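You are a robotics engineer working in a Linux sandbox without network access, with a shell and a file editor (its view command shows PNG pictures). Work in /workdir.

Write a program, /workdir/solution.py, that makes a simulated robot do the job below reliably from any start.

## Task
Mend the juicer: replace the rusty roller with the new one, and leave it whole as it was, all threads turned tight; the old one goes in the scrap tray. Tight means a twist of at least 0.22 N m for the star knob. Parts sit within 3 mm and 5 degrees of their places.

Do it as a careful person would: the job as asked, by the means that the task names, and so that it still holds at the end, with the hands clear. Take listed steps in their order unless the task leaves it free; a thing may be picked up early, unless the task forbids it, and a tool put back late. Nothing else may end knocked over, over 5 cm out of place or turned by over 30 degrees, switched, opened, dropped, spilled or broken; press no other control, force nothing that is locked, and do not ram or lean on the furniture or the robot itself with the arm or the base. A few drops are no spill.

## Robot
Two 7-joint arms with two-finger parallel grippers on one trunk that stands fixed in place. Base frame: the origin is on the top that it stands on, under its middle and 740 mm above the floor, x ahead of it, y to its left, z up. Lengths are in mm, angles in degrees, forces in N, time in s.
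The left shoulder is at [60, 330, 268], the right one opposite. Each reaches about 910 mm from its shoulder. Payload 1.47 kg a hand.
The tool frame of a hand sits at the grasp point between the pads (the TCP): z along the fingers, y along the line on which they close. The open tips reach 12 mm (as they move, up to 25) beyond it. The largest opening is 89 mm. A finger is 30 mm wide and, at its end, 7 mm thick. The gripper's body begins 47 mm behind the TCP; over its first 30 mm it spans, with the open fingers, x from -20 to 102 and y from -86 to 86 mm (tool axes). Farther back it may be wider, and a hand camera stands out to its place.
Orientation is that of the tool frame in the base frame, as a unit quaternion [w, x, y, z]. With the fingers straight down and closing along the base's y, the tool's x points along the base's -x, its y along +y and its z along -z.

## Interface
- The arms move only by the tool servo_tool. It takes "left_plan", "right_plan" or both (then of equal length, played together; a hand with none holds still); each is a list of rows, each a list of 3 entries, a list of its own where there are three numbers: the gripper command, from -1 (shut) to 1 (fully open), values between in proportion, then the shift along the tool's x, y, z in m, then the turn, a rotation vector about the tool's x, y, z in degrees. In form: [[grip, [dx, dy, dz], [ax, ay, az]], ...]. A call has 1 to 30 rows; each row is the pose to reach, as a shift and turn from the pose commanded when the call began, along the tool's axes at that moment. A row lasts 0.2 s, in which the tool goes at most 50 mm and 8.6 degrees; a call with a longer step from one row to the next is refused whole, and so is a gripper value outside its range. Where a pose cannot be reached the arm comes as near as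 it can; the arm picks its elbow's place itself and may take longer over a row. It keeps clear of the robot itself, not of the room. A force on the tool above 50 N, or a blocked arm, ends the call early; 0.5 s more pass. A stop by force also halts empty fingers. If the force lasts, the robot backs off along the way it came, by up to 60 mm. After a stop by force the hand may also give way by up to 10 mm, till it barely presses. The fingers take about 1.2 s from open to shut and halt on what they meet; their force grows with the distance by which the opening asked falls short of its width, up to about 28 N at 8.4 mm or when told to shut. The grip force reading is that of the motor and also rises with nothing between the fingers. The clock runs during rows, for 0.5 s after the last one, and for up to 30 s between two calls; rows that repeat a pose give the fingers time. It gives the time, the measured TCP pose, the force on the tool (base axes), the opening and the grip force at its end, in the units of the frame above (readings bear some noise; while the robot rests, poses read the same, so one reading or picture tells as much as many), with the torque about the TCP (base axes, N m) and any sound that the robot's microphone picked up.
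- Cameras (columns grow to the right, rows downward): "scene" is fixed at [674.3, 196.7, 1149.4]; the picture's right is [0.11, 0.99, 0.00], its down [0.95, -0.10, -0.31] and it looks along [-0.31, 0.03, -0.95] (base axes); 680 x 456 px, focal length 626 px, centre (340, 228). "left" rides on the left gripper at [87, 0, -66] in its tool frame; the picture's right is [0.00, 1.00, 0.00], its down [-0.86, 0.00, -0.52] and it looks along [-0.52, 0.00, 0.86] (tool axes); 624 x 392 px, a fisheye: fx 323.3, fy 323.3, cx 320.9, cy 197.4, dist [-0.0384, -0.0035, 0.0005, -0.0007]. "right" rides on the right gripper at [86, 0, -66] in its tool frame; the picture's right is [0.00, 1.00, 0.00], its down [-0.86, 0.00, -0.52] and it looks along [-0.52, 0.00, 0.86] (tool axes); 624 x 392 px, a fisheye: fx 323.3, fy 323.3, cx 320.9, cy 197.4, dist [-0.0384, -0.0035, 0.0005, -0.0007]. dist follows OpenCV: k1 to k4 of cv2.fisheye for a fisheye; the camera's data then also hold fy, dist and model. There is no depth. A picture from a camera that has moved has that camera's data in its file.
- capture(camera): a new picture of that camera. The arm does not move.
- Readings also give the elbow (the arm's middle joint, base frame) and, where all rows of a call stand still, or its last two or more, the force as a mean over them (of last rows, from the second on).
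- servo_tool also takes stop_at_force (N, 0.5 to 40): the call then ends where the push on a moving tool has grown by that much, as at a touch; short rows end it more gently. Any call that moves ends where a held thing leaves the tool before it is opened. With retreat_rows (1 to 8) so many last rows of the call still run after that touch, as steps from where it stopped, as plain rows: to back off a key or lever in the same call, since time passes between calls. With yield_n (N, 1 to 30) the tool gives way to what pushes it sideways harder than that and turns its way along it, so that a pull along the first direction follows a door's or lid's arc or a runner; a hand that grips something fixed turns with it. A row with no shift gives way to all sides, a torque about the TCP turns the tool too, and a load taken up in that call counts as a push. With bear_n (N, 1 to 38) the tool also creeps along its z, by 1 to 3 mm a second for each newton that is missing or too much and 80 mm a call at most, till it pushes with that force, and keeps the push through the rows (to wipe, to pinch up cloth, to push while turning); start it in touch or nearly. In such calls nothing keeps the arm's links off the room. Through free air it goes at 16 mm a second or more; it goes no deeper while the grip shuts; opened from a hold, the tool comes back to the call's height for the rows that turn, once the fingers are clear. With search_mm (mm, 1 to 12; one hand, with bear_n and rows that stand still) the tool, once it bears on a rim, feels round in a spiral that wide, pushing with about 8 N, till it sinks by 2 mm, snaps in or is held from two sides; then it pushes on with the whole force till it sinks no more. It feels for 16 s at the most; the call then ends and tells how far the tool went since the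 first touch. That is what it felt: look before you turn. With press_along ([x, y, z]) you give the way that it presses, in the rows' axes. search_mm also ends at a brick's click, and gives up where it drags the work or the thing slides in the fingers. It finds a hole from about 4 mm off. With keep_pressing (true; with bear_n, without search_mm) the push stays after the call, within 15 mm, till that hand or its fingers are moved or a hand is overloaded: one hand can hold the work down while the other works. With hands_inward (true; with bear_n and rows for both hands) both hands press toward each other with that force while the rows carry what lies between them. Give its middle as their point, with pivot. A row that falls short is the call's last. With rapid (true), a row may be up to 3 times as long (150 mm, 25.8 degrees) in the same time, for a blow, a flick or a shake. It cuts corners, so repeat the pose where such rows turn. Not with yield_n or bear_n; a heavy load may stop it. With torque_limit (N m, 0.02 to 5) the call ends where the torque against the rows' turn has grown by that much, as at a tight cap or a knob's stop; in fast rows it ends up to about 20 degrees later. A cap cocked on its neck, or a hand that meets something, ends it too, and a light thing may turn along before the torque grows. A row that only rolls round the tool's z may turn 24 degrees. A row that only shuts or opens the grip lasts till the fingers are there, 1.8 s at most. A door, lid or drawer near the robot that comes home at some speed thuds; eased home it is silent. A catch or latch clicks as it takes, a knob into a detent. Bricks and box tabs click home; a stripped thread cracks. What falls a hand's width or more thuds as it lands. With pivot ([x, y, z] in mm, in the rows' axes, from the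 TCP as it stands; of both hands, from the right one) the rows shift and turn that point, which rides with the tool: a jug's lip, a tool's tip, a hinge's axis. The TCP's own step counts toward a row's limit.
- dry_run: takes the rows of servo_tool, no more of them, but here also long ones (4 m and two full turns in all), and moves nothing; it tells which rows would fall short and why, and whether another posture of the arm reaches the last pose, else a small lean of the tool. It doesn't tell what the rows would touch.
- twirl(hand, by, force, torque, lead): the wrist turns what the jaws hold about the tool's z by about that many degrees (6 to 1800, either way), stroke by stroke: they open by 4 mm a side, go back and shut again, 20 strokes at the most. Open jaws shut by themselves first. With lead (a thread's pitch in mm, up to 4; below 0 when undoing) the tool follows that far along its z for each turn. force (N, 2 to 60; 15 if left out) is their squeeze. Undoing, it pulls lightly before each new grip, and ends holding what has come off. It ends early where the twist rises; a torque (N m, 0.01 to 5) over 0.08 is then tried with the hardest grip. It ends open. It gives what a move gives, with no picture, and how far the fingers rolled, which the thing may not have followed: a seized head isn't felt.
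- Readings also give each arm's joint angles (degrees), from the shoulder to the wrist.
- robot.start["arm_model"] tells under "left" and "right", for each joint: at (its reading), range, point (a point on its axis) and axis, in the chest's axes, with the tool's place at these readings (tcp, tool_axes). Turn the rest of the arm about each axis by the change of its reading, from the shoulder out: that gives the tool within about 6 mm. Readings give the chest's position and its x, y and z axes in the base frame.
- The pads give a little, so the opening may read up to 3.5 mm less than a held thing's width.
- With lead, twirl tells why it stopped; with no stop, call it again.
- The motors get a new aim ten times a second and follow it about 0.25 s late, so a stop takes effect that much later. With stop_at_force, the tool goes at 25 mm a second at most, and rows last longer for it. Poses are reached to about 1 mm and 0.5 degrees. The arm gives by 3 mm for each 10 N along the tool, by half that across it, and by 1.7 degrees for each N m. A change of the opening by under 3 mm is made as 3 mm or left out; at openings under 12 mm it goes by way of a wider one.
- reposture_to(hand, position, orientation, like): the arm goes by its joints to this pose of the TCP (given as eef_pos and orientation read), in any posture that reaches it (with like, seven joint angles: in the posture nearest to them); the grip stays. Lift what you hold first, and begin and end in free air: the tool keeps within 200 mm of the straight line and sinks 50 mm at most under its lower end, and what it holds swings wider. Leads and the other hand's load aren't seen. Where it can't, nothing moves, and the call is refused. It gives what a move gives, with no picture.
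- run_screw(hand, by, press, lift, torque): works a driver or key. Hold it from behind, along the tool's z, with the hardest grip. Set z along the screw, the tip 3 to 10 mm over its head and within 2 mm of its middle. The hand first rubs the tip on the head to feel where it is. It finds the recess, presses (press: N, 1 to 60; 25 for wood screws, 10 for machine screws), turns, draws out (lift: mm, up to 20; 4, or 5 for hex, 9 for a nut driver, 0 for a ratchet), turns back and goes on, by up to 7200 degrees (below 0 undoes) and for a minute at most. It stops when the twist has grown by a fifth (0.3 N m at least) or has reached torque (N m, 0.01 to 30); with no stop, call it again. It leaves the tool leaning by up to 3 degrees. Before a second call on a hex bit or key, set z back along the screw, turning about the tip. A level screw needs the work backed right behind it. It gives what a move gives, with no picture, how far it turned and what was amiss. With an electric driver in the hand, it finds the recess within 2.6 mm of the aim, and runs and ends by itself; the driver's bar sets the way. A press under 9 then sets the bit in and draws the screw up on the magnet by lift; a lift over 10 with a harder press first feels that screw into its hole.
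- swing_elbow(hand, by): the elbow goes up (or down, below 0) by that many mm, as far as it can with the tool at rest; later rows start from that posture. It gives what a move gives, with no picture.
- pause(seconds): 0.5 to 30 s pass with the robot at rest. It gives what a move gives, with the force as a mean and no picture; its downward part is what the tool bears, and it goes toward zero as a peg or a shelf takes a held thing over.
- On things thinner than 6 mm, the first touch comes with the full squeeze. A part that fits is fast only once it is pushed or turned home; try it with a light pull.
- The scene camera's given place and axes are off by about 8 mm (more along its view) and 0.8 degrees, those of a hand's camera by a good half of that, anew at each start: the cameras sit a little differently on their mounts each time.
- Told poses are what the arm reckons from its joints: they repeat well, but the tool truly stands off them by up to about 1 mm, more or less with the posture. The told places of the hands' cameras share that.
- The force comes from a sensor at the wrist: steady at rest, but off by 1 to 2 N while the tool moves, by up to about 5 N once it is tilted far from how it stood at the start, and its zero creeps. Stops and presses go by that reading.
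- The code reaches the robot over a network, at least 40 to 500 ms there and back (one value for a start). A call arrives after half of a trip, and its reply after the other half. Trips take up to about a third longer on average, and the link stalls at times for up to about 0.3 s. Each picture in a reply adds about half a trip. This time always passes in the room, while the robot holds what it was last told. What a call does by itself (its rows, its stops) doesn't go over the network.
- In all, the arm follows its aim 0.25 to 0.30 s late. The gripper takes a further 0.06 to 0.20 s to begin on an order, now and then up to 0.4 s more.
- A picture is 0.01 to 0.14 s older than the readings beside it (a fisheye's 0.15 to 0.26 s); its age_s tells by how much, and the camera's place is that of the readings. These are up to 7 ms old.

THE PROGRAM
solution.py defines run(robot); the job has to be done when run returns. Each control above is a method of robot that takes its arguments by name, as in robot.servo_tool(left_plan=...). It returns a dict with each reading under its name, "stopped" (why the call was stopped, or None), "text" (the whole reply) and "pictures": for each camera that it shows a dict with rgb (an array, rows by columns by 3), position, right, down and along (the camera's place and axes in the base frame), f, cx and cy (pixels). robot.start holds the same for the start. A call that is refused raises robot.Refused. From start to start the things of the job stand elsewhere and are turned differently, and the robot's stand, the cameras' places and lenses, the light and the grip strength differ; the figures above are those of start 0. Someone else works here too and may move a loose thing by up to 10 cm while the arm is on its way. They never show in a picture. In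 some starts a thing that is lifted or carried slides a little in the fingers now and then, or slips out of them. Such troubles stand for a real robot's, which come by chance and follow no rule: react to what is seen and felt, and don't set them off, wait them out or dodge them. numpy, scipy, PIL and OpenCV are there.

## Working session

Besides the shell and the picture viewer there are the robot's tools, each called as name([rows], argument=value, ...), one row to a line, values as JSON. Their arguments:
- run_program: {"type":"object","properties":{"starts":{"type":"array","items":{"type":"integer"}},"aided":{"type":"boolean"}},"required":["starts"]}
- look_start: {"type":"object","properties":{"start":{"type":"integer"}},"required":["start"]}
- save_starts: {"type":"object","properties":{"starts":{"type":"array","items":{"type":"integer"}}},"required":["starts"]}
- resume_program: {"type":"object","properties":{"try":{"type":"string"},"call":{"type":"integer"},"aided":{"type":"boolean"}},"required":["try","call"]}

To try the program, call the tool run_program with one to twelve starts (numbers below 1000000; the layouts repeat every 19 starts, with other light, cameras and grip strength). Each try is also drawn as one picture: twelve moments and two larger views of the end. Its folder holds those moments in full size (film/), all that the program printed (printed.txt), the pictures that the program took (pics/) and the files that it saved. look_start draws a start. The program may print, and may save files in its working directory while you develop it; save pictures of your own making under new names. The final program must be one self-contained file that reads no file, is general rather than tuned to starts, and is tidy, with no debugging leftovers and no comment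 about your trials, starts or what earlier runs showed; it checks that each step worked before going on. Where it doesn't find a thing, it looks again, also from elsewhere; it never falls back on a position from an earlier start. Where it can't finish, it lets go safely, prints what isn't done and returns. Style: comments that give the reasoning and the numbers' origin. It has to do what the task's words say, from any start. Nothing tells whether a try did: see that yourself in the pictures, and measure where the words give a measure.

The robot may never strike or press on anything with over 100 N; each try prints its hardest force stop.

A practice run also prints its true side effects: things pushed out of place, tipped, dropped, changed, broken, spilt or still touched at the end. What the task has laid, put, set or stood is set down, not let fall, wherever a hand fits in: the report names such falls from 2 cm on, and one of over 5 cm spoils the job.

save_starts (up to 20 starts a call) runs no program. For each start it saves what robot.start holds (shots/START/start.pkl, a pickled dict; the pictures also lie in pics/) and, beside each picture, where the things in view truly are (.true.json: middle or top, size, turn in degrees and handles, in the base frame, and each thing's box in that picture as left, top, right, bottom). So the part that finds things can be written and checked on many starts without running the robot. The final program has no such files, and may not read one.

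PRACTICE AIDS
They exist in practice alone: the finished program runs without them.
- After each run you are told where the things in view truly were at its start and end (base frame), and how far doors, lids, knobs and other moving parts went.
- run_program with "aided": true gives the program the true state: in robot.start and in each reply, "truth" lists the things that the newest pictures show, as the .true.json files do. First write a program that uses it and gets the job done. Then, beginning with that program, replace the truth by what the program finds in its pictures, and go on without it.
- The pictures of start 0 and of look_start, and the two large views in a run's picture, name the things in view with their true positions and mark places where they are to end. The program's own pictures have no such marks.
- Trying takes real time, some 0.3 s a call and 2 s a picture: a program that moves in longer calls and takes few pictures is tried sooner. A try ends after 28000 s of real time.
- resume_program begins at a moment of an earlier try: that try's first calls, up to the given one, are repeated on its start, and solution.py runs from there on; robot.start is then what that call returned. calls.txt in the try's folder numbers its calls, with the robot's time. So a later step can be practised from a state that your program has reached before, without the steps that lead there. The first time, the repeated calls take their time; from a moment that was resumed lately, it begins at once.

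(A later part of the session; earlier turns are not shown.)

```bash
cd /workdir && ls && wc -l src/*.py dev/*.py && cat src/0_head.py src/a_geometry.py src/b_things.py
```

```text
build.py
dev
pics
runs
shots
solution.py
src
start0
tmp
trace.txt
    21 src/0_head.py
   172 src/a_geometry.py
    76 src/b_things.py
   251 src/f_vision.py
    45 src/k_kin.py
   343 src/m_arm.py
   219 src/p_parts.py
   209 src/r_bench.py
   565 src/t_job.py
    26 dev/e1.py
    30 dev/e2.py
    43 dev/e3.py
    41 dev/e4.py
    26 dev/e5.py
    26 dev/e6.py
    31 dev/fake.py
    29 dev/logs.py
    44 dev/rec.py
    41 dev/refine.py
    54 dev/survey.py
    44 dev/vt.py
    59 dev/xlib.py
  2395 total
"""Mend the cane juicer: swap its rusty roller for the new one.

Lengths are in mm, angles in degrees, forces in N, torques in N m.
"""

import itertools
import math

import cv2
import numpy as np
from scipy.spatial.transform import Rotation


class Trouble(Exception):
    """A step did not work out."""


class Lost(Trouble):
    """The thing that was held has left the fingers."""


# ---------------------------------------------------------------------------
# Geometry
# ---------------------------------------------------------------------------

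UP = np.array([0.0, 0.0, 1.0])


def unit(v):
    return v / np.linalg.norm(v)


def wrap(angle):
    return (angle + 180.0) % 360.0 - 180.0


def bearing(v):
    return math.degrees(math.atan2(v[1], v[0]))


def level(angle):
    """The level unit vector with this bearing."""
    return np.array([math.cos(math.radians(angle)), math.sin(math.radians(angle)), 0.0])


def turn(axis, angle):
    x, y, z = axis
    cross = np.array([[0.0, -z, y], [z, 0.0, -x], [-y, x, 0.0]])
    a = math.radians(angle)
    return np.eye(3) + math.sin(a) * cross + (1.0 - math.cos(a)) * cross @ cross


def turn_vector(matrix):
    return Rotation.from_matrix(matrix).as_rotvec(degrees=True)


class Frame:
    """A rigid pose: its axes (as columns) and its origin."""

    def __init__(self, origin=(0.0, 0.0, 0.0), axes=None):
        self.p = np.array(origin, float)
        self.R = np.eye(3) if axes is None else np.array(axes, float)

    def __call__(self, points):
        return np.asarray(points, float) @ self.R.T + self.p

    def __mul__(self, other):
        return Frame(self(other.p), self.R @ other.R)

    def local(self, points):
        return (np.asarray(points, float) - self.p) @ self.R

    def inverse(self):
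        return Frame(-self.R.T @ self.p, self.R.T)

    def shifted(self, by):
        return Frame(self.p + by, self.R)

    def nudged(self, six):
        """Shifted by six[:3] mm and turned by six[3:] degrees, in its own axes."""
        return self * Frame(six[:3], Rotation.from_rotvec(six[3:], degrees=True).as_matrix())

    @property
    def yaw(self):
        return bearing(self.R[:, 0])


HALF_TURN = Frame(axes=np.diag([1.0, -1.0, -1.0]))


def upright(origin, yaw=0.0):
    return Frame(origin, turn(UP, yaw))


def pointing(origin, axis):
    """A frame whose z is this axis and whose y is level."""
    axis = unit(np.asarray(axis, float))
    y = np.cross(UP, axis)
    y = unit(y) if np.linalg.norm(y) > 1e-6 else np.array([0.0, 1.0, 0.0])
    return Frame(origin, np.column_stack([np.cross(y, axis), y, axis]))


def hand_pose(point, heading, tilt=0.0):
    """The tool with its fingers down and its camera toward this bearing.

    A tilt about the closing line raises the camera's side.
    """
    x = level(heading)
    axes = np.column_stack([x, np.cross(-UP, x), -UP])
    return Frame(point, axes @ turn((0.0, 1.0, 0.0), tilt))


def heading_of(pose):
    return bearing(np.cross(pose.R[:, 1], -UP))


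def tilt_of(pose):
    return math.degrees(math.atan2(pose.R[:, 2] @ level(heading_of(pose)), -pose.R[2, 2]))


class Solid:
    """A box, or a cylinder along its own z, with the name of its paint."""

    def __init__(self, frame, half, is_round, paint):
        self.frame, self.half = frame, np.array(half, float)
        self.is_round, self.paint = is_round, paint

    def placed(self, frame):
        return Solid(frame * self.frame, self.half, self.is_round, self.paint)

    @property
    def lowest(self):
        x, y, z = np.abs(self.frame.R[2]) * self.half
        return self.frame.p[2] - z - (math.hypot(x, y) if self.is_round else x + y)

    def distance(self, points):
        """How far the points lie outside the surface (below zero inside)."""
        q = np.abs(self.frame.local(points))
        if self.is_round:
            q = np.stack([np.hypot(q[..., 0], q[..., 1]), q[..., 2]], -1) - self.half[1:]
        else:
            q = q - self.half
        return np.linalg.norm(np.maximum(q, 0.0), axis=-1) + np.minimum(q.max(-1), 0.0)

    def depth(self, eye, rays):
        """How far each unit ray from the eye goes till it enters (inf for a miss)."""
        out = np.full(len(rays), np.inf)
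        to = self.frame.p - eye
        slack = to @ to - self.half @ self.half
        near = np.flatnonzero(rays @ to > math.sqrt(slack)) if slack > 0 else np.arange(len(rays))
        o, d = self.frame.local(eye), rays[near] @ self.frame.R + 1e-9
        first, second = (-self.half - o) / d, (self.half - o) / d
        enter, leave = np.minimum(first, second).max(1), np.maximum(first, second).min(1)
        if self.is_round:
            a, b = (d[:, :2] ** 2).sum(1), d[:, :2] @ o[:2]
            square = b * b - a * (o[:2] @ o[:2] - self.half[0] ** 2)
            root = np.sqrt(np.maximum(square, 0.0))
            enter = np.maximum(enter, (-b - root) / a)
            leave = np.where(square > 0, np.minimum(leave, (root - b) / a), -1.0)
        hit = (enter < leave) & (leave > 0)
        out[near[hit]] = np.maximum(enter[hit], 0.0)
        return out


def box(xs, ys, zs, paint):
    spans = np.array([xs, ys, zs], float)
    return Solid(Frame(spans.mean(1)), np.ptp(spans, axis=1) / 2, False, paint)


def post(x, y, radius, zs, paint):
    return Solid(Frame((x, y, np.mean(zs))), (radius, radius, np.ptp(zs) / 2), True, paint)


def rod(a, b, radius, paint):
    a, b = np.asarray(a, float), np.asarray(b, float)
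    half = (radius, radius, np.linalg.norm(b - a) / 2)
    return Solid(pointing((a + b) / 2, b - a), half, True, paint)


def placed(solids, frame):
    return [solid.placed(frame) for solid in solids]


def lowest(solids):
    return min(solid.lowest for solid in solids)


def clearance(solids, points, radii=0.0):
    """For each ball, the gap to the nearest of the solids."""
    gaps = np.full(np.shape(points)[:-1], 1e4)
    for solid in solids:
        gaps = np.minimum(gaps, solid.distance(points))
    return gaps - radii


# ---------------------------------------------------------------------------
# The things, as measured in calibrated pictures and by touch
# ---------------------------------------------------------------------------

# The juicer's frame lies on the bench midway between the studs, x along the
# machine and y away from the label. Edges of the paint "unsure" aren't fitted.
STUDS = ((-84.0, 0.0), (84.0, 0.0))
BUSHES = ((23.5, -13.6), (-23.5, -13.6), (0.0, 27.1))
BED_TOP, ROLLER_SEAT, PLATE_SEAT, KNOB_SEAT, STUD_TOP = 43.0, 82.0, 123.0, 131.0, 143.0

BED = [box((-100, 100), (-43, 56), (35, BED_TOP), "green"),
       box((-110, -60), (-49.5, 62.5), (0, 35), "brown"),
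       box((60, 110), (-49.5, 62.5), (0, 35), "brown")]
BED += [post(x, y, 10.5, (BED_TOP, BED_TOP + 0.1), "brass") for x, y in BUSHES]
BED += [post(x, y, 7, (BED_TOP, BED_TOP + 0.2), "unsure") for x, y in BUSHES]
FITTINGS = [box((-60, 60), (-43, 56), (0, 35), "unsure"), box((-134, 134), (-5, 18), (0, 3), "unsure")]
FITTINGS += [post(x, y, 9, (BED_TOP, PLATE_SEAT), "unsure") for x, y in STUDS]
FITTINGS += [post(x, y, 4, (PLATE_SEAT, STUD_TOP), "unsure") for x, y in STUDS]

# The plate's frame is on its underside, between the stud holes.
HANDLE_Y = 6.5
PLATE = [box((-100, 100), (-43, 56), (0, 8), "green"),
         box((-33, 33), (HANDLE_Y - 6.5, HANDLE_Y + 6.5), (32, 43), "black"),
         box((-31.5, -22.5), (HANDLE_Y - 5.5, HANDLE_Y + 5.5), (8, 32), "black"),
         box((22.5, 31.5), (HANDLE_Y - 5.5, HANDLE_Y + 5.5), (8, 32), "black")]
PLATE_MARKS = [box((-45.2, 45.2), (-40.7, -27.4), (8, 8.1), "paper")]
PLATE_MARKS += [post(x, y, 10.5, (8, 8.1), "brass") for x, y in BUSHES]
PLATE_MARKS += [post(x, y, 7, (8, 8.2), "unsure") for x, y in BUSHES]

# The knob's frame is under its sleeve, KNOB_GRIP below the TCP of a hand that
# turns it. Its thread is six turns of 1 mm.
KNOB_GRIP, THREAD = 30.0, 6.0
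KNOB = [post(0, 0, 17.5, (14.5, 27), "black"), post(0, 0, 9, (0, 14.5), "brass")]
STAR = [post(0, 0, 15.4, (14.5, 26.6), "black"), KNOB[1]]
STAR += [post(*10.3 * level(angle)[:2], 7.1, (14.5, 25.9), "black") for angle in range(30, 360, 60)]

PIN = 23.0  # how far a roller's pins stand out of its body


def roller(side="unsure", ends="unsure"):
    """A roller about its middle, z along its axis."""
    return [post(0, 0, 22, (-39, 39), side), post(0, 0, 6, (-62, 62), side),
            post(0, 0, 21.9, (-39.1, 39.1), ends)]


TRAY = [box((-90, 90), (-55, 55), (0, 4), "blue")]
TRAY += [box((x - 1.5, x + 1.5), (-55, 55), (0, 36), "blue") for x in (-88.5, 88.5)]
TRAY += [box((-90, 90), (y - 1.5, y + 1.5), (0, 36), "blue") for y in (-53.5, 53.5)]

# The block with a hole, in which a roller can stand.
BLOCK_TOP = 26.0
BLOCK = [box((-30, 30), (-30, 30), (0, BLOCK_TOP), "brown"), post(0, 0, 8, (26, 26.1), "hole"),
         box((-54, 54), (-11, 11), (0, 3), "unsure")]

# The leaflet's frame is the middle of its front edge; it leans back over its foot.
LEAFLET = [box((-210, 210), (0, 297), (-2, 0), "paper").placed(Frame(axes=turn((1, 0, 0), 63))),
           box((-210, 210), (2, 193), (0, 2), "unsure"), box((-210, 210), (135, 193), (0, 200), "unsure")]

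# Heights from which to look for a fallen thing: on the block, the bed, the plate, the pins.
FLOORS = (22.0, BED_TOP, 80.0, 110.0, KNOB_SEAT, STUD_TOP + 2)

# The mast between the two arms, in the base frame.
MAST = [post(0, 0, 50, (0, 92), "unsure"), box((-125, 73), (-28, 28), (90, 106), "unsure"),
        rod((-8, 0, 100), (-190, 0, 800), 24, "unsure")]

# The juicer is screwed to its bench, so the walls and the wall shelf with its
# brackets have their places in the juicer's frame.
BENCH = ((-700, 700), (-325, 535))
ROOM = [box(*BENCH, (-40, 0), "wood"),
        box((-1000, 1500), (550, 700), (-100, 1500), "unsure"),
        box((-1000, -875), (-1000, 700), (-100, 1500), "unsure"),
        box((-470, 440), (410, 550), (670, 715), "unsure"),
        box((-365, -325), (410, 550), (570, 715), "unsure"),
        box((300, 340), (410, 550), (570, 715), "unsure")]
```

```bash
cd /workdir && cat src/f_vision.py src/k_kin.py
```

```text
# ---------------------------------------------------------------------------
# Seeing: a coarse search by colour, then a fit of the model's edges
# ---------------------------------------------------------------------------

# Typical colours, read from pictures. Only their differences across an edge
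# are used, in logarithms, where brightness and colour cast cancel.
PAINTS = {"wood": (175, 142, 105), "green": (64, 104, 76), "black": (48, 46, 48),
          "brass": (150, 120, 40), "paper": (190, 185, 168), "brown": (115, 78, 62),
          "blue": (35, 72, 115), "steel": (150, 148, 145), "mirror": (125, 106, 81),
          "rust": (98, 58, 45), "hole": (30, 22, 16)}


def tones(rgb):
    """Two measures of hue, and brightness, which shadows and glare make less telling."""
    r, g, b = np.moveaxis(np.log(np.asarray(rgb, np.float32) + 12), -1, 0)
    return np.stack([r - g, b - g, 0.12 * (r + g + b)], -1)


def sample(image, pixels):
    grid = np.asarray(pixels, np.float32)
    return cv2.remap(image, grid[..., 0], grid[..., 1], cv2.INTER_LINEAR)


class View:
    """A picture, its camera, and the fingers that stand in it."""

    def __init__(self, picture, mount=None, fingers=()):
        self.rgb = picture["rgb"].astype(np.float32)
        self.tones = tones(cv2.GaussianBlur(self.rgb, (0, 0), 0.7))
        axes = np.column_stack([picture["right"], picture["down"], picture["along"]])
        self.told = Frame(picture["position"], Rotation.from_matrix(axes).as_matrix())
        self.camera = self.told * (mount or Frame())
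        self.focal = np.array([picture["f"], picture.get("fy") or picture["f"]], float)
        self.centre = np.array([picture["cx"], picture["cy"]], float)
        self.size = np.array(self.rgb.shape[1::-1])
        self.fingers = list(fingers)
        # The lens as a table from the angle off its axis to the distance from the centre.
        self.angles = np.linspace(0, 1.45, 600)
        if picture.get("model") == "fisheye":
            self.radii = self.angles * np.polyval([*picture["dist"][::-1], 1], self.angles ** 2)
        else:
            self.radii = np.tan(self.angles)

    def balanced(self):
        """The tones without this camera's brightness and cast, which the bench's wood gives away."""
        red, blue, light = np.moveaxis(self.tones, -1, 0)
        wooden = (red > 0.08) & (blue < -0.15) & (light > 1.5)
        if wooden.sum() < 2000:
            return self.tones
        return self.tones - np.median(self.tones[wooden], 0) + tones(PAINTS["wood"])

    def project(self, points, camera=None):
        q = (camera or self.camera).local(points)
        off = np.hypot(q[..., 0], q[..., 1]) + 1e-9
        radius = np.interp(np.arctan2(off, q[..., 2]), self.angles, self.radii)
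        return self.centre + self.focal * q[..., :2] * (radius / off)[..., None]

    def rays(self, pixels):
        xy = (pixels - self.centre) / self.focal
        radius = np.linalg.norm(xy, axis=-1, keepdims=True) + 1e-9
        angle = np.interp(radius, self.radii, self.angles)
        return np.concatenate([xy / radius * np.sin(angle), np.cos(angle)], -1) @ self.camera.R.T

    def holds(self, pixels, border=3):
        """Inside the picture, and inside the fisheye's black corners."""
        inside = ((pixels > border) & (pixels < self.size - 1 - border)).all(-1)
        return inside & (np.linalg.norm((pixels - self.centre) / self.focal, axis=-1) < 0.97)

    def cast(self, pixels, solids):
        """For each pixel, the paint of the nearest solid and its distance."""
        rays, solids = self.rays(pixels), list(solids) + self.fingers
        depths = np.array([np.full(len(rays), 1e5)] + [solid.depth(self.camera.p, rays) for solid in solids])
        return np.array(["none"] + [solid.paint for solid in solids])[depths.argmin(0)], depths.min(0)


def edges(solid, eye, spacing):
    """Points on a solid's edges and outline as seen from the eye, with their directions."""
    lines, (a, b, c) = [], solid.half
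    points, ways = [], []
    if solid.is_round:
        angles = np.linspace(0, 2 * np.pi, max(12, int(2 * np.pi * a / spacing)), endpoint=False)
        ring = np.column_stack([np.cos(angles), np.sin(angles), 0 * angles])
        for z in (c, -c) if c > 0.5 else (c,):
            points.append(a * ring + z * UP)
            ways.append(np.cross(UP, ring))
        x, y, _ = solid.frame.local(eye)
        if math.hypot(x, y) > a:
            spread = math.degrees(math.acos(a / math.hypot(x, y)))
            lines = [(a * level(bearing((x, y)) + side * spread), 2) for side in (-1, 1)]
    else:
        for axis, signs in itertools.product(range(3), itertools.product((-1, 1), repeat=2)):
            middle = np.insert(signs, axis, 0) * solid.half
            if c > 0.5 or middle[2] > 0:
                lines.append((middle, axis))
    for middle, axis in lines:
        count = int(2 * solid.half[axis] / spacing)
        along = (np.arange(count) + 0.5) / max(count, 1) * 2 - 1
        points.append(middle + np.outer(along * solid.half[axis], np.eye(3)[axis]))
        ways.append(np.tile(np.eye(3)[axis], (count, 1)))
    return solid.frame(np.vstack(points)), np.vstack(ways) @ solid.frame.R.T


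def expected_edges(view, solids, scenery):
    """The edge points that should show: places, pixels, normals and the step in tone."""
    eye = view.camera.p
    apart = np.linalg.norm(solids[0].frame.p - eye) / view.focal[0]
    found = [edges(solid, eye, apart * max(3.5, solid.half.max() / 18)) for solid in solids]
    points, ways = (np.vstack(part) for part in zip(*found))
    pixels = view.project(points)
    normals = (view.project(points + 0.2 * ways) - pixels)[:, ::-1] * (1, -1)
    normals /= np.linalg.norm(normals, axis=1, keepdims=True) + 1e-12
    inside = view.holds(pixels)
    points, pixels, normals = points[inside], pixels[inside], normals[inside]
    paints, depths = view.cast(np.vstack([pixels - 1.3 * normals, pixels + 1.3 * normals]), solids + scenery)
    paints, depths = paints.reshape(2, -1), depths.reshape(2, -1)
    # One side of a true edge lies at the point's own distance; at a grazing outline, nearly.
    keep = (np.abs(depths - np.linalg.norm(points - eye, axis=1)) < 3 + 9 * apart).any(0)
    keep &= np.isin(paints, list(PAINTS)).all(0) & (paints[0] != paints[1])
    colours = np.array([[PAINTS[paint] for paint in side[keep]] for side in paints], float).reshape(2, -1, 3)
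    return points[keep], pixels[keep], normals[keep], np.diff(tones(colours), axis=0)[0]


def seek_edges(view, pixels, normals, steps, reach):
    """How far along its normal each edge really lies, and whether it was found."""
    offsets = np.arange(-reach - 2.5, reach + 2.51, 0.5)
    lines = pixels[:, None] + offsets[:, None] * normals[:, None]
    size = np.linalg.norm(steps, axis=1)
    profile = np.einsum("nkc,nc->nk", sample(view.tones, lines), steps / size[:, None])
    rise = profile[:, 7:-3] - profile[:, 3:-7]
    best = (rise * (1 - 0.5 * (offsets[5:-5] / reach) ** 2)).argmax(1)
    rows = np.arange(len(best))
    found = rise[rows, best] > np.clip(0.2 * size, 0.035, 0.08)
    # Logarithms shift a blurred edge toward its dark side, so it is centred on plain colours.
    colours = sample(view.rgb, lines)[rows[:, None], best[:, None] + np.arange(11)]
    change = np.einsum("nkc,nc->nk", np.diff(colours, axis=1), colours[:, 8] - colours[:, 2])
    weights = np.maximum(change, 0) ** 2 + 1e-6
    return offsets[best + 5] + weights @ np.linspace(-2.25, 2.25, 10) / weights.sum(1), found


def fit(views, model, pose, slack, scenery, reaches=(12, 8, 5, 3, 2), calibrate=False):
    """Moves the model till its edges lie on those in the views.

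    slack tells how far the pose may be off, along and about its own axes. With
    calibrate, the camera's seat on its mount is fitted too. Gives the pose and
    the share of the expected edges that are there.
    """
    # A hand camera sits about 5 mm and half a degree off its told place.
    slack = np.concatenate([slack, np.repeat((5.0, 0.5), 3) * calibrate])
    free, total, share = np.flatnonzero(slack), np.zeros(12), 0.0
    for reach in reaches:
        matches, expected = [], 0
        for view in views:
            points, pixels, normals, steps = expected_edges(view, placed(model, pose), scenery)
            if len(points):
                shifts, found = seek_edges(view, pixels, normals, steps, reach)
                goals = pixels + shifts[:, None] * normals
                matches.append((view, pose.local(points[found]), goals[found], normals[found]))
                expected += len(points)
        if sum(len(match[1]) for match in matches) < 15:
            return pose, 0.0

        def misses(change):
            thing = pose.nudged(change[:6])
            return np.concatenate([((view.project(thing(points), view.camera.nudged(change[6:])) - goals)
                                    * normals).sum(1) for view, points, goals, normals in matches])

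        errors, change = misses(np.zeros(12)), np.zeros(12)
        slopes = np.column_stack([(misses(0.05 * np.eye(12)[i]) - errors) / 0.05 for i in free])
        # Neighbouring points err alike, hence the heavy weight of the slack.
        stiffness = 4 / slack[free] ** 2
        for scale in np.geomspace(reach, max(0.2 * reach, 0.6), 6):
            weights = 1 / (1 + ((errors + slopes @ change[free]) / scale) ** 2) ** 2
            change[free] = -np.linalg.solve(slopes.T @ (slopes * weights[:, None]) + np.diag(stiffness),
                                            slopes.T @ (weights * errors) + stiffness * total[free])
        share = (np.abs(misses(change)) < 1.2).sum() / expected
        pose, total = pose.nudged(change[:6]), total + change
        for view in views:
            view.camera = view.camera.nudged(change[6:])
    return pose, share


def ramp(values, low, high):
    return np.clip((values - low) / (high - low), 0, 1)


def likeness(shades, colour):
    """How much these tones have this colour, from 0 to 1."""
    red, blue, light = np.moveaxis(shades, -1, 0)
    dark = tones(PAINTS["wood"])[2] - light
    if colour == "green":
        return ramp(-red, 0.1, 0.25) * ramp(-blue, 0.05, 0.15)
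    if colour == "blue":
        return ramp(blue - red, 0.15, 0.3) * ramp(blue, 0.05, 0.15)
    if colour == "black":
        return ramp(dark, 0.1, 0.2) * ramp(np.hypot(red, blue), 0.2, 0.12)
    if colour == "rust":
        return ramp(red, 0.24, 0.32) * ramp(dark, 0.03, 0.1)
    return ramp(red - blue, 0.33, 0.2) * ramp(red, -0.25, -0.1)


def evidence(view, colour, scenery):
    """How like the colour each pixel is, and for every third one how far ahead that tells anything.

    A pixel tells nothing about what is behind a known thing, nor where that thing has the colour itself.
    """
    coarse = np.stack(np.meshgrid(*(np.arange(0.0, n + 2, 3) for n in view.size)), -1)
    paints, depths = view.cast(coarse.reshape(-1, 2), scenery)
    plain = [paint for paint, rgb in PAINTS.items() if likeness(tones(rgb), colour) < 0.2]
    depths = (depths * np.isin(paints, plain)).reshape(coarse.shape[:2]).astype(np.float32)
    return likeness(view.balanced(), colour).astype(np.float32), cv2.erode(depths, np.ones((3, 3)))


def search(views, colour, size, height, area, scenery, count=3, floors=(0.0,)):
    """The likeliest upright frames, on one of the floors, under a patch of this colour, size and height.

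    area is a frame and the spans of x and y in it.
    """
    frame, xs, ys = area
    cell = max(3.0, min(size) / 16)
    grid = frame(np.stack(np.meshgrid(np.arange(*xs, cell), np.arange(*ys, cell), 0.0), -1)[:, :, 0])
    span = np.arange(-int(max(size) * 0.75 / cell) - 4, int(max(size) * 0.75 / cell) + 5) * cell
    offsets = np.stack(np.meshgrid(span, span, 0.0), -1)[:, :, 0]
    yaws = np.arange(0, 180, 1200 / max(size)) if len(size) == 2 else [0.0]
    maps = [evidence(view, colour, scenery) for view in views]
    scores = np.zeros((len(floors), len(yaws)) + grid.shape[:2], np.float32)
    for floor, layer in zip(floors, scores):
        places = grid + (floor + height) * UP
        total, weight = np.zeros((2,) + grid.shape[:2], np.float32)
        for view, (like, depths) in zip(views, maps):
            pixels, apart = view.project(places), np.linalg.norm(view.camera.p - places, axis=-1)
            # Steep views tell the most.
            worth = ((view.camera.p[2] - floor - height) / apart) ** 2
            worth *= view.holds(pixels) & (sample(depths, pixels / 3) > apart - 15)
            total += worth * sample(like, pixels)
            weight += worth
        # What no view shows doesn't count for the patch, and counts half against its rim.
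        within, around = total / (weight + 0.03), (total + 0.015) / (weight + 0.03)
        for yaw, score in zip(yaws, layer):
            patch = Solid(upright((0, 0, 0), yaw), (size[0] / 2, size[-1] / 2, 1e3), len(size) == 1, colour)
            outside = patch.distance(offsets)
            inner, rim = outside < 0, (outside > cell) & (outside < 4 * cell)
            score += cv2.filter2D(within, -1, inner / inner.sum()) - 0.7 * cv2.filter2D(around, -1, rim / rim.sum())
    frames = []
    while len(frames) < count and scores.max() > 0.12:
        floor, yaw, *peak = np.unravel_index(scores.argmax(), scores.shape)
        place = grid[tuple(peak)]
        frames.append(upright(place + floors[floor] * UP, frame.yaw + yaws[yaw]))
        scores[:, :, np.linalg.norm(grid - place, axis=-1) < 0.6 * min(size)] = 0
    return frames


# ---------------------------------------------------------------------------
# The arm
# ---------------------------------------------------------------------------

class Linkage:
    """One arm's joints, from robot.start["arm_model"], in the base frame."""

    def __init__(self, model, chest):
        self.zero = np.array(model["at"], float)
        self.range = np.array(model["range"], float)
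        self.points = chest(model["point"])
        self.axes = [unit(chest.R @ axis) for axis in np.array(model["axis"], float)]
        self.tool = chest * Frame(model["tcp"], np.array(model["tool_axes"], float).T)
        self.shoulder = self.points[0]

    def forward(self, joints):
        """The tool's pose, and each joint's point and axis."""
        R, p = np.eye(3), np.zeros(3)
        points, axes = np.empty((7, 3)), np.empty((7, 3))
        for i, angle in enumerate(joints - self.zero):
            points[i], axes[i] = R @ self.points[i] + p, R @ self.axes[i]
            R = R @ turn(self.axes[i], angle)
            p = points[i] - R @ self.points[i]
        return Frame(p, R) * self.tool, points, axes

    def follow(self, joints, pose):
        """The joints after a short step to the pose, or None if it is out of reach.

        The arm's own controller takes the least joint motion, and so does this.
        """
        # Joints keep 3 degrees off their stops, or as far as they were.
        low, high = np.minimum(self.range[:, 0] + 3, joints), np.maximum(self.range[:, 1] - 3, joints)
        for _ in range(7):
            tool, points, axes = self.forward(joints)
            spin = pose.R @ tool.R.T
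            spin = np.array([spin[2, 1] - spin[1, 2], spin[0, 2] - spin[2, 0], spin[1, 0] - spin[0, 1]])
            error = np.concatenate([(pose.p - tool.p) / 300.0, spin / 2])
            if np.linalg.norm(error) < 0.002:
                return joints if ((joints >= low) & (joints <= high)).all() else None
            jacobian = np.vstack([np.cross(axes, tool.p - points).T / 300.0, axes.T])
            step = jacobian.T @ np.linalg.solve(jacobian @ jacobian.T + 1e-4 * np.eye(6), error)
            joints = joints + np.degrees(step)
        return None
```

```bash
cd /workdir && cat src/m_arm.py
```

```text
def hand_balls(opening):
    """Balls (x, y, z, radius) that cover the hand, in the tool's frame."""
    pad = opening / 2
    # The tips swing on an arc: 12 mm beyond the TCP when open, 24 mm from half open on.
    tip = np.interp(opening, (40, 70, 89), (24, 19, 12))
    balls = [(86, 0, -86, 27), (52, 0, -100, 18), (-42, 0, -97, 23), (-42, 0, -120, 23)]
    balls += [(0, 0, -79, 32)] + [(0, 0, z, 46) for z in (-165, -205, -250)]
    for side in (-1, 1):
        balls += [(x, side * (pad + 4), tip - 4, 4) for x in (-11, 0, 11)]
        balls += [(x, side * (pad + 6), tip - back, 6) for x in (-9, 0, 9) for back in (13, 25, 37)]
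        balls += [(0, side * (pad + 15), tip - 56, 16), (0, side * (pad + 22), -62, 19)]
        balls += [(0, side * 22, z, 32) for z in (-79, -115)]
    return np.array(balls, float)


def finger_solids(opening):
    """What the fingers hide from the hand's camera, with 2 mm to spare."""
    pad, tip = opening / 2, np.interp(opening, (40, 70, 89), (24, 19, 12))
    solids = [box((-25, 25), (-60, 60), (-90, -44), "hand")]
    for side in (-1, 1):
        solids += [box((-17, 17), side * np.array([pad - 1.5, pad + 15]), (tip - 50, tip + 2), "hand"),
                   box((-20, 20), side * np.array([pad - 1.5, pad + 42]), (-70, tip - 36), "hand")]
    return solids


def covering_balls(solids):
    """Balls along each cylinder, or all over each box."""
    balls = []
    for solid in solids:
        radius = solid.half[0] if solid.is_round else solid.half.min()
        spans = [np.linspace(-1, 1, int(h / max(radius, 9)) + 1) * max(h - radius / 2, 0)
                 if h > radius or solid.is_round and i == 2 else [0.0] for i, h in enumerate(solid.half)]
        balls += [(*solid.frame(p), radius) for p in itertools.product(*spans)]
    return np.array(balls, float).reshape(-1, 4)


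def stance(point, heading, tilt=0.0):
    """A pose of the hand as five numbers, which paths can blend."""
    return np.array([*point, heading, tilt], float)


def pinch(point, heading, tilt, depth, floor=0.0):
    """The stance that has a point between the pads, depth mm beyond the TCP.

    Where the pads' lower corner would come within 4 mm of the floor, the point moves toward that corner.
    """
    spot, corner = hand_pose((0, 0, 0), heading, tilt)([(0, 0, depth), (-15 * np.sign(tilt), 0, 24)])
    below = spot[2] - corner[2]
    spot += (corner - spot) * np.clip((floor + 4 + below - point[2]) / below, 0, 0.85)
    return stance(point - spot, heading, tilt)


def raised(five, by):
    return five + (0, 0, by, 0, 0)


def pose_of(five):
    return hand_pose(five[:3], five[3], five[4])


def blend(corners, step, turn_step):
    """Stances along straight lines through the corners, without the first."""
    out = []
    for a, b in zip(corners, corners[1:]):
        count = max(np.linalg.norm(b[:3] - a[:3]) / step, np.linalg.norm(b[3:] - a[3:]) / turn_step)
        count = math.ceil(count - 1e-3)
        out += [a + (b - a) * (i + 1) / count for i in range(count)]
    return out


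class Arm:
    """One arm: its readings, its plain moves and the planning of free paths."""

    def __init__(self, robot, hand):
        start = robot.start
        chest = Frame(start["chest position"], np.array(start["chest axes"], float).T)
        self.robot, self.hand = robot, hand
        self.linkage = Linkage(start["arm_model"][hand], chest)
        self.foot = self.linkage.shoulder * (1, 1, 0)
        self.read(start)
        self.aim, self.jaws = self.pose, self.opening
        self.load, self.load_width = [], 0.0
        self.dice = np.random.default_rng(0)

    def order(self, control, **arguments):
        try:
            reply = getattr(self.robot, control)(**arguments)
        except self.robot.Refused as refusal:
            raise Trouble(f"the robot refused an order ({refusal})") from refusal
        self.read(reply)
        return reply["stopped"]

    def read(self, reply):
        def reading(name):
            return np.array(reply[f"{self.hand}_{name}"], float)

        w, x, y, z = reading("orientation")
        self.pose = Frame(reading("eef_pos"), Rotation.from_quat([x, y, z, w]).as_matrix())
        self.joints, self.torque = reading("joint angles"), reading("wrist_torque")
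        self.force = reading("mean force" if f"{self.hand}_mean force" in reply else "ft_force")
        self.opening, self.squeeze = float(reading("opening")), float(reading("grasp_force"))

    @property
    def at(self):
        return stance(self.aim.p, heading_of(self.aim), tilt_of(self.aim))

    def near(self, five):
        """The hand's stance, its heading within half a turn of the given one's."""
        at = self.at
        at[3] = five[3] + wrap(at[3] - five[3])
        return at

    def rows(self, poses):
        grip = float(np.clip(self.jaws / 44.5 - 1, -1, 1))
        return [[grip, (self.aim.local(pose.p) / 1000).tolist(),
                 turn_vector(self.aim.R.T @ pose.R).tolist()] for pose in poses]

    def call(self, rows, end, **options):
        """Plays rows that end at this pose; gives the reason if they were cut short."""
        stopped = self.order("servo_tool", **{f"{self.hand}_plan": rows}, **options)
        # The measured pose lags the commanded one by a little friction, so the
        # command is kept as long as it is known.
        astray = np.linalg.norm(self.pose.p - end.p) > 6 or np.linalg.norm(turn_vector(self.pose.R.T @ end.R)) > 3
        self.aim = self.pose if stopped or astray or "bear_n" in options else end
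        # A thing may also go between two calls; then only the opening tells.
        if "left the tool" in (stopped or "") or self.load and self.opening < self.load_width - 4:
            raise Lost("the thing slipped out of the fingers")
        return stopped or ("fell short" if astray else None)

    def play(self, stances, **options):
        poses = [pose_of(five) for five in stances]
        # 20 rows of 8 degrees keep a call's turn under the half turn at which it would wrap.
        for first in range(0, len(poses), 20):
            part = poses[first:first + 20]
            stopped = self.call(self.rows(part), part[-1], **options)
            if stopped:
                return stopped
        return None

    def move(self, *corners, step=40.0):
        """Through free air; the last 6 mm are slow, so that the arm is at rest for a picture."""
        corners = [self.near(corners[0]), *corners]
        stances = blend(corners, step, 8.0)
        if not stances:
            return
        before = ([corners[0]] + stances)[-2]
        stances[-1:] = [before + (stances[-1] - before) * part for part in (0.75, 1.0, 1.0)]
        stopped = self.play(stances)
        if stopped:
            raise Trouble(f"a move through free air ended early ({stopped})")
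        # Nothing pushes the hand here, so the reading tells where the command has got to.
        miss = self.aim.inverse() * self.pose
        self.aim = self.aim.nudged(np.concatenate([miss.p, turn_vector(miss.R)]) / 2)

    def feel(self, goal, force, slowly=0.0):
        """A straight move that ends at a touch; tells whether it did.

        The stop comes 0.3 s late, so the last mm are made at half the speed.
        """
        start = self.near(goal)
        length = np.linalg.norm((goal - start)[:3])
        between = goal + (start - goal) * min(1.0, slowly / max(length, 0.01))
        stances = blend([start, between], 5.0, 3.0) + blend([between, goal], 2.5, 3.0)
        return bool(self.play(stances + [goal, goal], stop_at_force=force))

    def touch_down(self, goal, force, slowly):
        """Sinks to the goal and up to 8 mm further; gives how far above it the touch came."""
        touched = self.feel(raised(goal, -8), force, slowly + 8)
        return self.pose.p[2] - goal[2] if touched else -math.inf

    def roll(self, angle, rise, pace=23.0, pull=0.0, **options):
        """Turns the upright hand anticlockwise as it rises, then pulls up by some mm."""
        count = math.ceil(abs(angle) / pace)
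        steps = [(rise * (i + 1) / count, angle * (i + 1) / count) for i in range(count)]
        steps += [(rise + pull, angle)] * 3
        grip = self.rows([self.aim])[0][0]
        rows = [[grip, [0.0, 0.0, -up / 1000], [0.0, 0.0, -by]] for up, by in [(0.0, 0.0)] + steps]
        return self.call(rows, self.aim * upright((0, 0, -rise - pull), -angle), **options)

    def grip(self, opening):
        self.jaws = opening
        self.call(self.rows([self.aim]), self.aim)

    def body(self, joints):
        """Balls round the upper arm and the forearm, whose housings stand out sideways."""
        points = self.linkage.forward(joints)[1]
        upper = [(*points[1] + (points[3] - points[1]) * part, 85) for part in (0.0, 0.35, 0.7, 1.0)]
        fore = [(*points[3] + (points[4] - points[3]) * part, 72) for part in (0.25, 0.5, 0.75, 1.0)]
        return np.array(upper + fore)

    def column(self):
        """The arm's own foot and shoulder."""
        x, y, _ = self.foot
        return [post(x, y, 64, (0, 10), "white"), post(x, y, 50, (0, 200), "white"),
                post(x, y, 60, (170, 330), "white")]

    def solids(self):
        """The whole arm, as an obstacle for the other one."""
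        points = self.linkage.forward(self.joints)[1]
        hand = [post(0, 0, max(60, self.opening), (-310, 25), "white"),
                box((0, 112), (-25, 25), (-115, -60), "black")]
        links = [rod(points[1], points[3], 90, "white"), rod(points[3], points[4], 80, "white")]
        return self.column() + links + placed(hand, self.pose)

    def gaps(self, stances, obstacles, opening=None, load=None):
        """The least gap of hand and load at each stance."""
        balls = np.vstack([hand_balls(self.opening if opening is None else opening),
                           covering_balls(self.load if load is None else load)])
        points = np.array([pose_of(five)(balls[:, :3]) for five in stances])
        return clearance(obstacles + self.column(), points, balls[:, 3]).min(1)

    def trace(self, joints, stances, obstacles):
        """The joints at the end of a path, or None if the arm can't follow it freely."""
        bodies = [self.body(joints)]
        for five in stances:
            joints = self.linkage.follow(joints, pose_of(five))
            if joints is None:
                return None
            bodies.append(self.body(joints))
        bodies = np.array(bodies)
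        gaps = clearance(obstacles, bodies[:, 1:, :3], bodies[:, 1:, 3]).min(1)
        return joints if gaps.min() >= min(gaps[0] - 1, 10) else None

    def detours(self, start, goal):
        """Paths up, across and down, straight or bowed round the shoulder, the shortest first.

        After them come the same paths with their corners shaken, to get out from under something.
        """
        paths = []
        a, b = start[:3] * (1, 1, 0) - self.foot, goal[:3] * (1, 1, 0) - self.foot
        swing = wrap(bearing(b) - bearing(a))
        top = max(start[2], goal[2])
        # The wrist's stop lies where the camera faces the shoulder; the turn must not pass there.
        spin = wrap(goal[3] - bearing(b)) - wrap(start[3] - bearing(a)) + swing
        heights = [top] + [z for z in (130, 175, 215, 255, 295, 345, 400) if z > top + 10]
        for height, bow in itertools.product(heights, (0, 260, 340)):
            up, over, end = start.copy(), goal.copy(), goal.copy()
            up[2] = over[2] = height
            over[3] = end[3] = start[3] + spin
            corners = [start, up, over, end]
            if bow:
                for index, part in enumerate((0.25, 0.75)):
                    via = up + (over - up) * index
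                    via[:2] = (self.foot + bow * level(bearing(a) + swing * part))[:2]
                    corners.insert(2 + index, via)
            paths.append(corners)
        paths.sort(key=lambda corners: len(blend(corners, 20.0, 4.0)))
        yield from paths
        for corners in paths * 2:
            yield [start, *(five + self.dice.normal(0, (55, 55, 25, 0, 0)) for five in corners[1:-1]), corners[-1]]

    def route(self, goal, obstacles, then=(), start=None, joints=None, opening=None, load=None):
        """Corners of a free path to the goal and the joints after it, or None.

        The arm must also be able to follow the stances that come then.
        """
        start = self.at if start is None else start
        joints = self.joints if joints is None else joints
        ends = self.gaps([start, goal], obstacles, opening, load)
        if ends[1] < 0:
            return None
        tries = 0
        for corners in self.detours(start, goal):
            stances = np.array([start] + blend(corners, 12.0, 6.0))
            # 18 mm of room on the way; near its ends the path is as tight as they are.
            near = [min(gap, 18) - 1 + 0.15 * np.linalg.norm((stances - five)[:, :2], axis=1)
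                    for gap, five in zip(ends, (start, corners[-1]))]
            if (self.gaps(stances, obstacles, opening, load) < np.minimum(17, np.minimum(*near))).any():
                continue
            offset = corners[-1] - goal
            coarse = blend(corners + [five + offset for five in then], 50.0, 15.0)
            after = self.trace(joints, coarse, obstacles)
            if after is not None:
                return corners, after
            tries += 1
            if tries == 5:
                break
        return None

    def approaches(self, goals, rise, obstacles, opening, load=None, **state):
        """Those goals that the hand can come straight down on from rise mm, each with the joints there."""
        for goal in goals:
            above = raised(goal, rise)
            if (self.spans(goal) and self.gaps([goal], obstacles, opening, [])[0] >= 1
                    and self.gaps(blend([goal, above], 8.0, 8.0), obstacles, opening, []).min() >= 1):
                found = self.route(above, obstacles, [goal], opening=opening, load=load, **state)
                if found:
                    yield goal, found[1]

    def spans(self, five):
        """A quick test of reach: the wrist, 247 mm behind the TCP, can be 150 to 680 mm from the shoulder."""
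        return 150 < np.linalg.norm(pose_of(five)((0, 0, -247)) - self.linkage.shoulder) < 680

    def go_above(self, goals, rise, obstacles, opening, suits=None):
        """Goes rise mm above the first goal that will do, and gives that goal, or None."""
        for goal, joints in self.approaches(goals, rise, obstacles, opening):
            if (suits is None or suits(goal, joints)) and self.travel(raised(goal, rise), obstacles, [goal]):
                return goal
        return None

    def outward(self, point):
        return bearing(point[:2] - self.foot[:2])

    def headings(self, point, step=15):
        """Headings for the hand over a point, from the wrist's mid-range out."""
        return [self.outward(point) + by for by in sorted(range(-135, 136, step), key=abs)]

    def roll_range(self, obstacles, opening):
        """How far the hand can turn on the spot, clockwise and anticlockwise."""
        at, limits = self.at, []
        for way in (-15, 15):
            joints, angle = self.joints, 0
            while way * (wrap(at[3] - self.outward(at)) + angle + way) <= 15 * 140:
                step = [at + (0, 0, 0, angle + way, 0)]
                joints = self.trace(joints, step, obstacles)
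                if joints is None or self.gaps(step, obstacles, opening, [])[0] < 3:
                    break
                angle += way
            limits.append(angle)
        return limits

    def raise_elbow(self):
        """The elbow drifts sideways as the hand moves about; at its top it is clear of everything."""
        self.order("swing_elbow", hand=self.hand, by=200)
        self.aim = self.pose

    def allowed(self, corners):
        """Asks the robot, which knows its own shape best."""
        stances = blend(corners, 150.0, 60.0)[:30]
        if not stances or abs(corners[-1][3] - corners[0][3]) > 175:
            return True
        reply = self.robot.dry_run(**{f"{self.hand}_plan": self.rows([pose_of(five) for five in stances])})
        return "fall short" not in reply["text"]

    def travel(self, goal, obstacles, then=()):
        """Goes to the goal if there is a free path."""
        found = self.route(goal, obstacles, then)
        if found is None or not self.allowed(found[0]):
            return False
        self.move(*found[0][1:], step=20.0 if self.load else 45.0)
        return True
```

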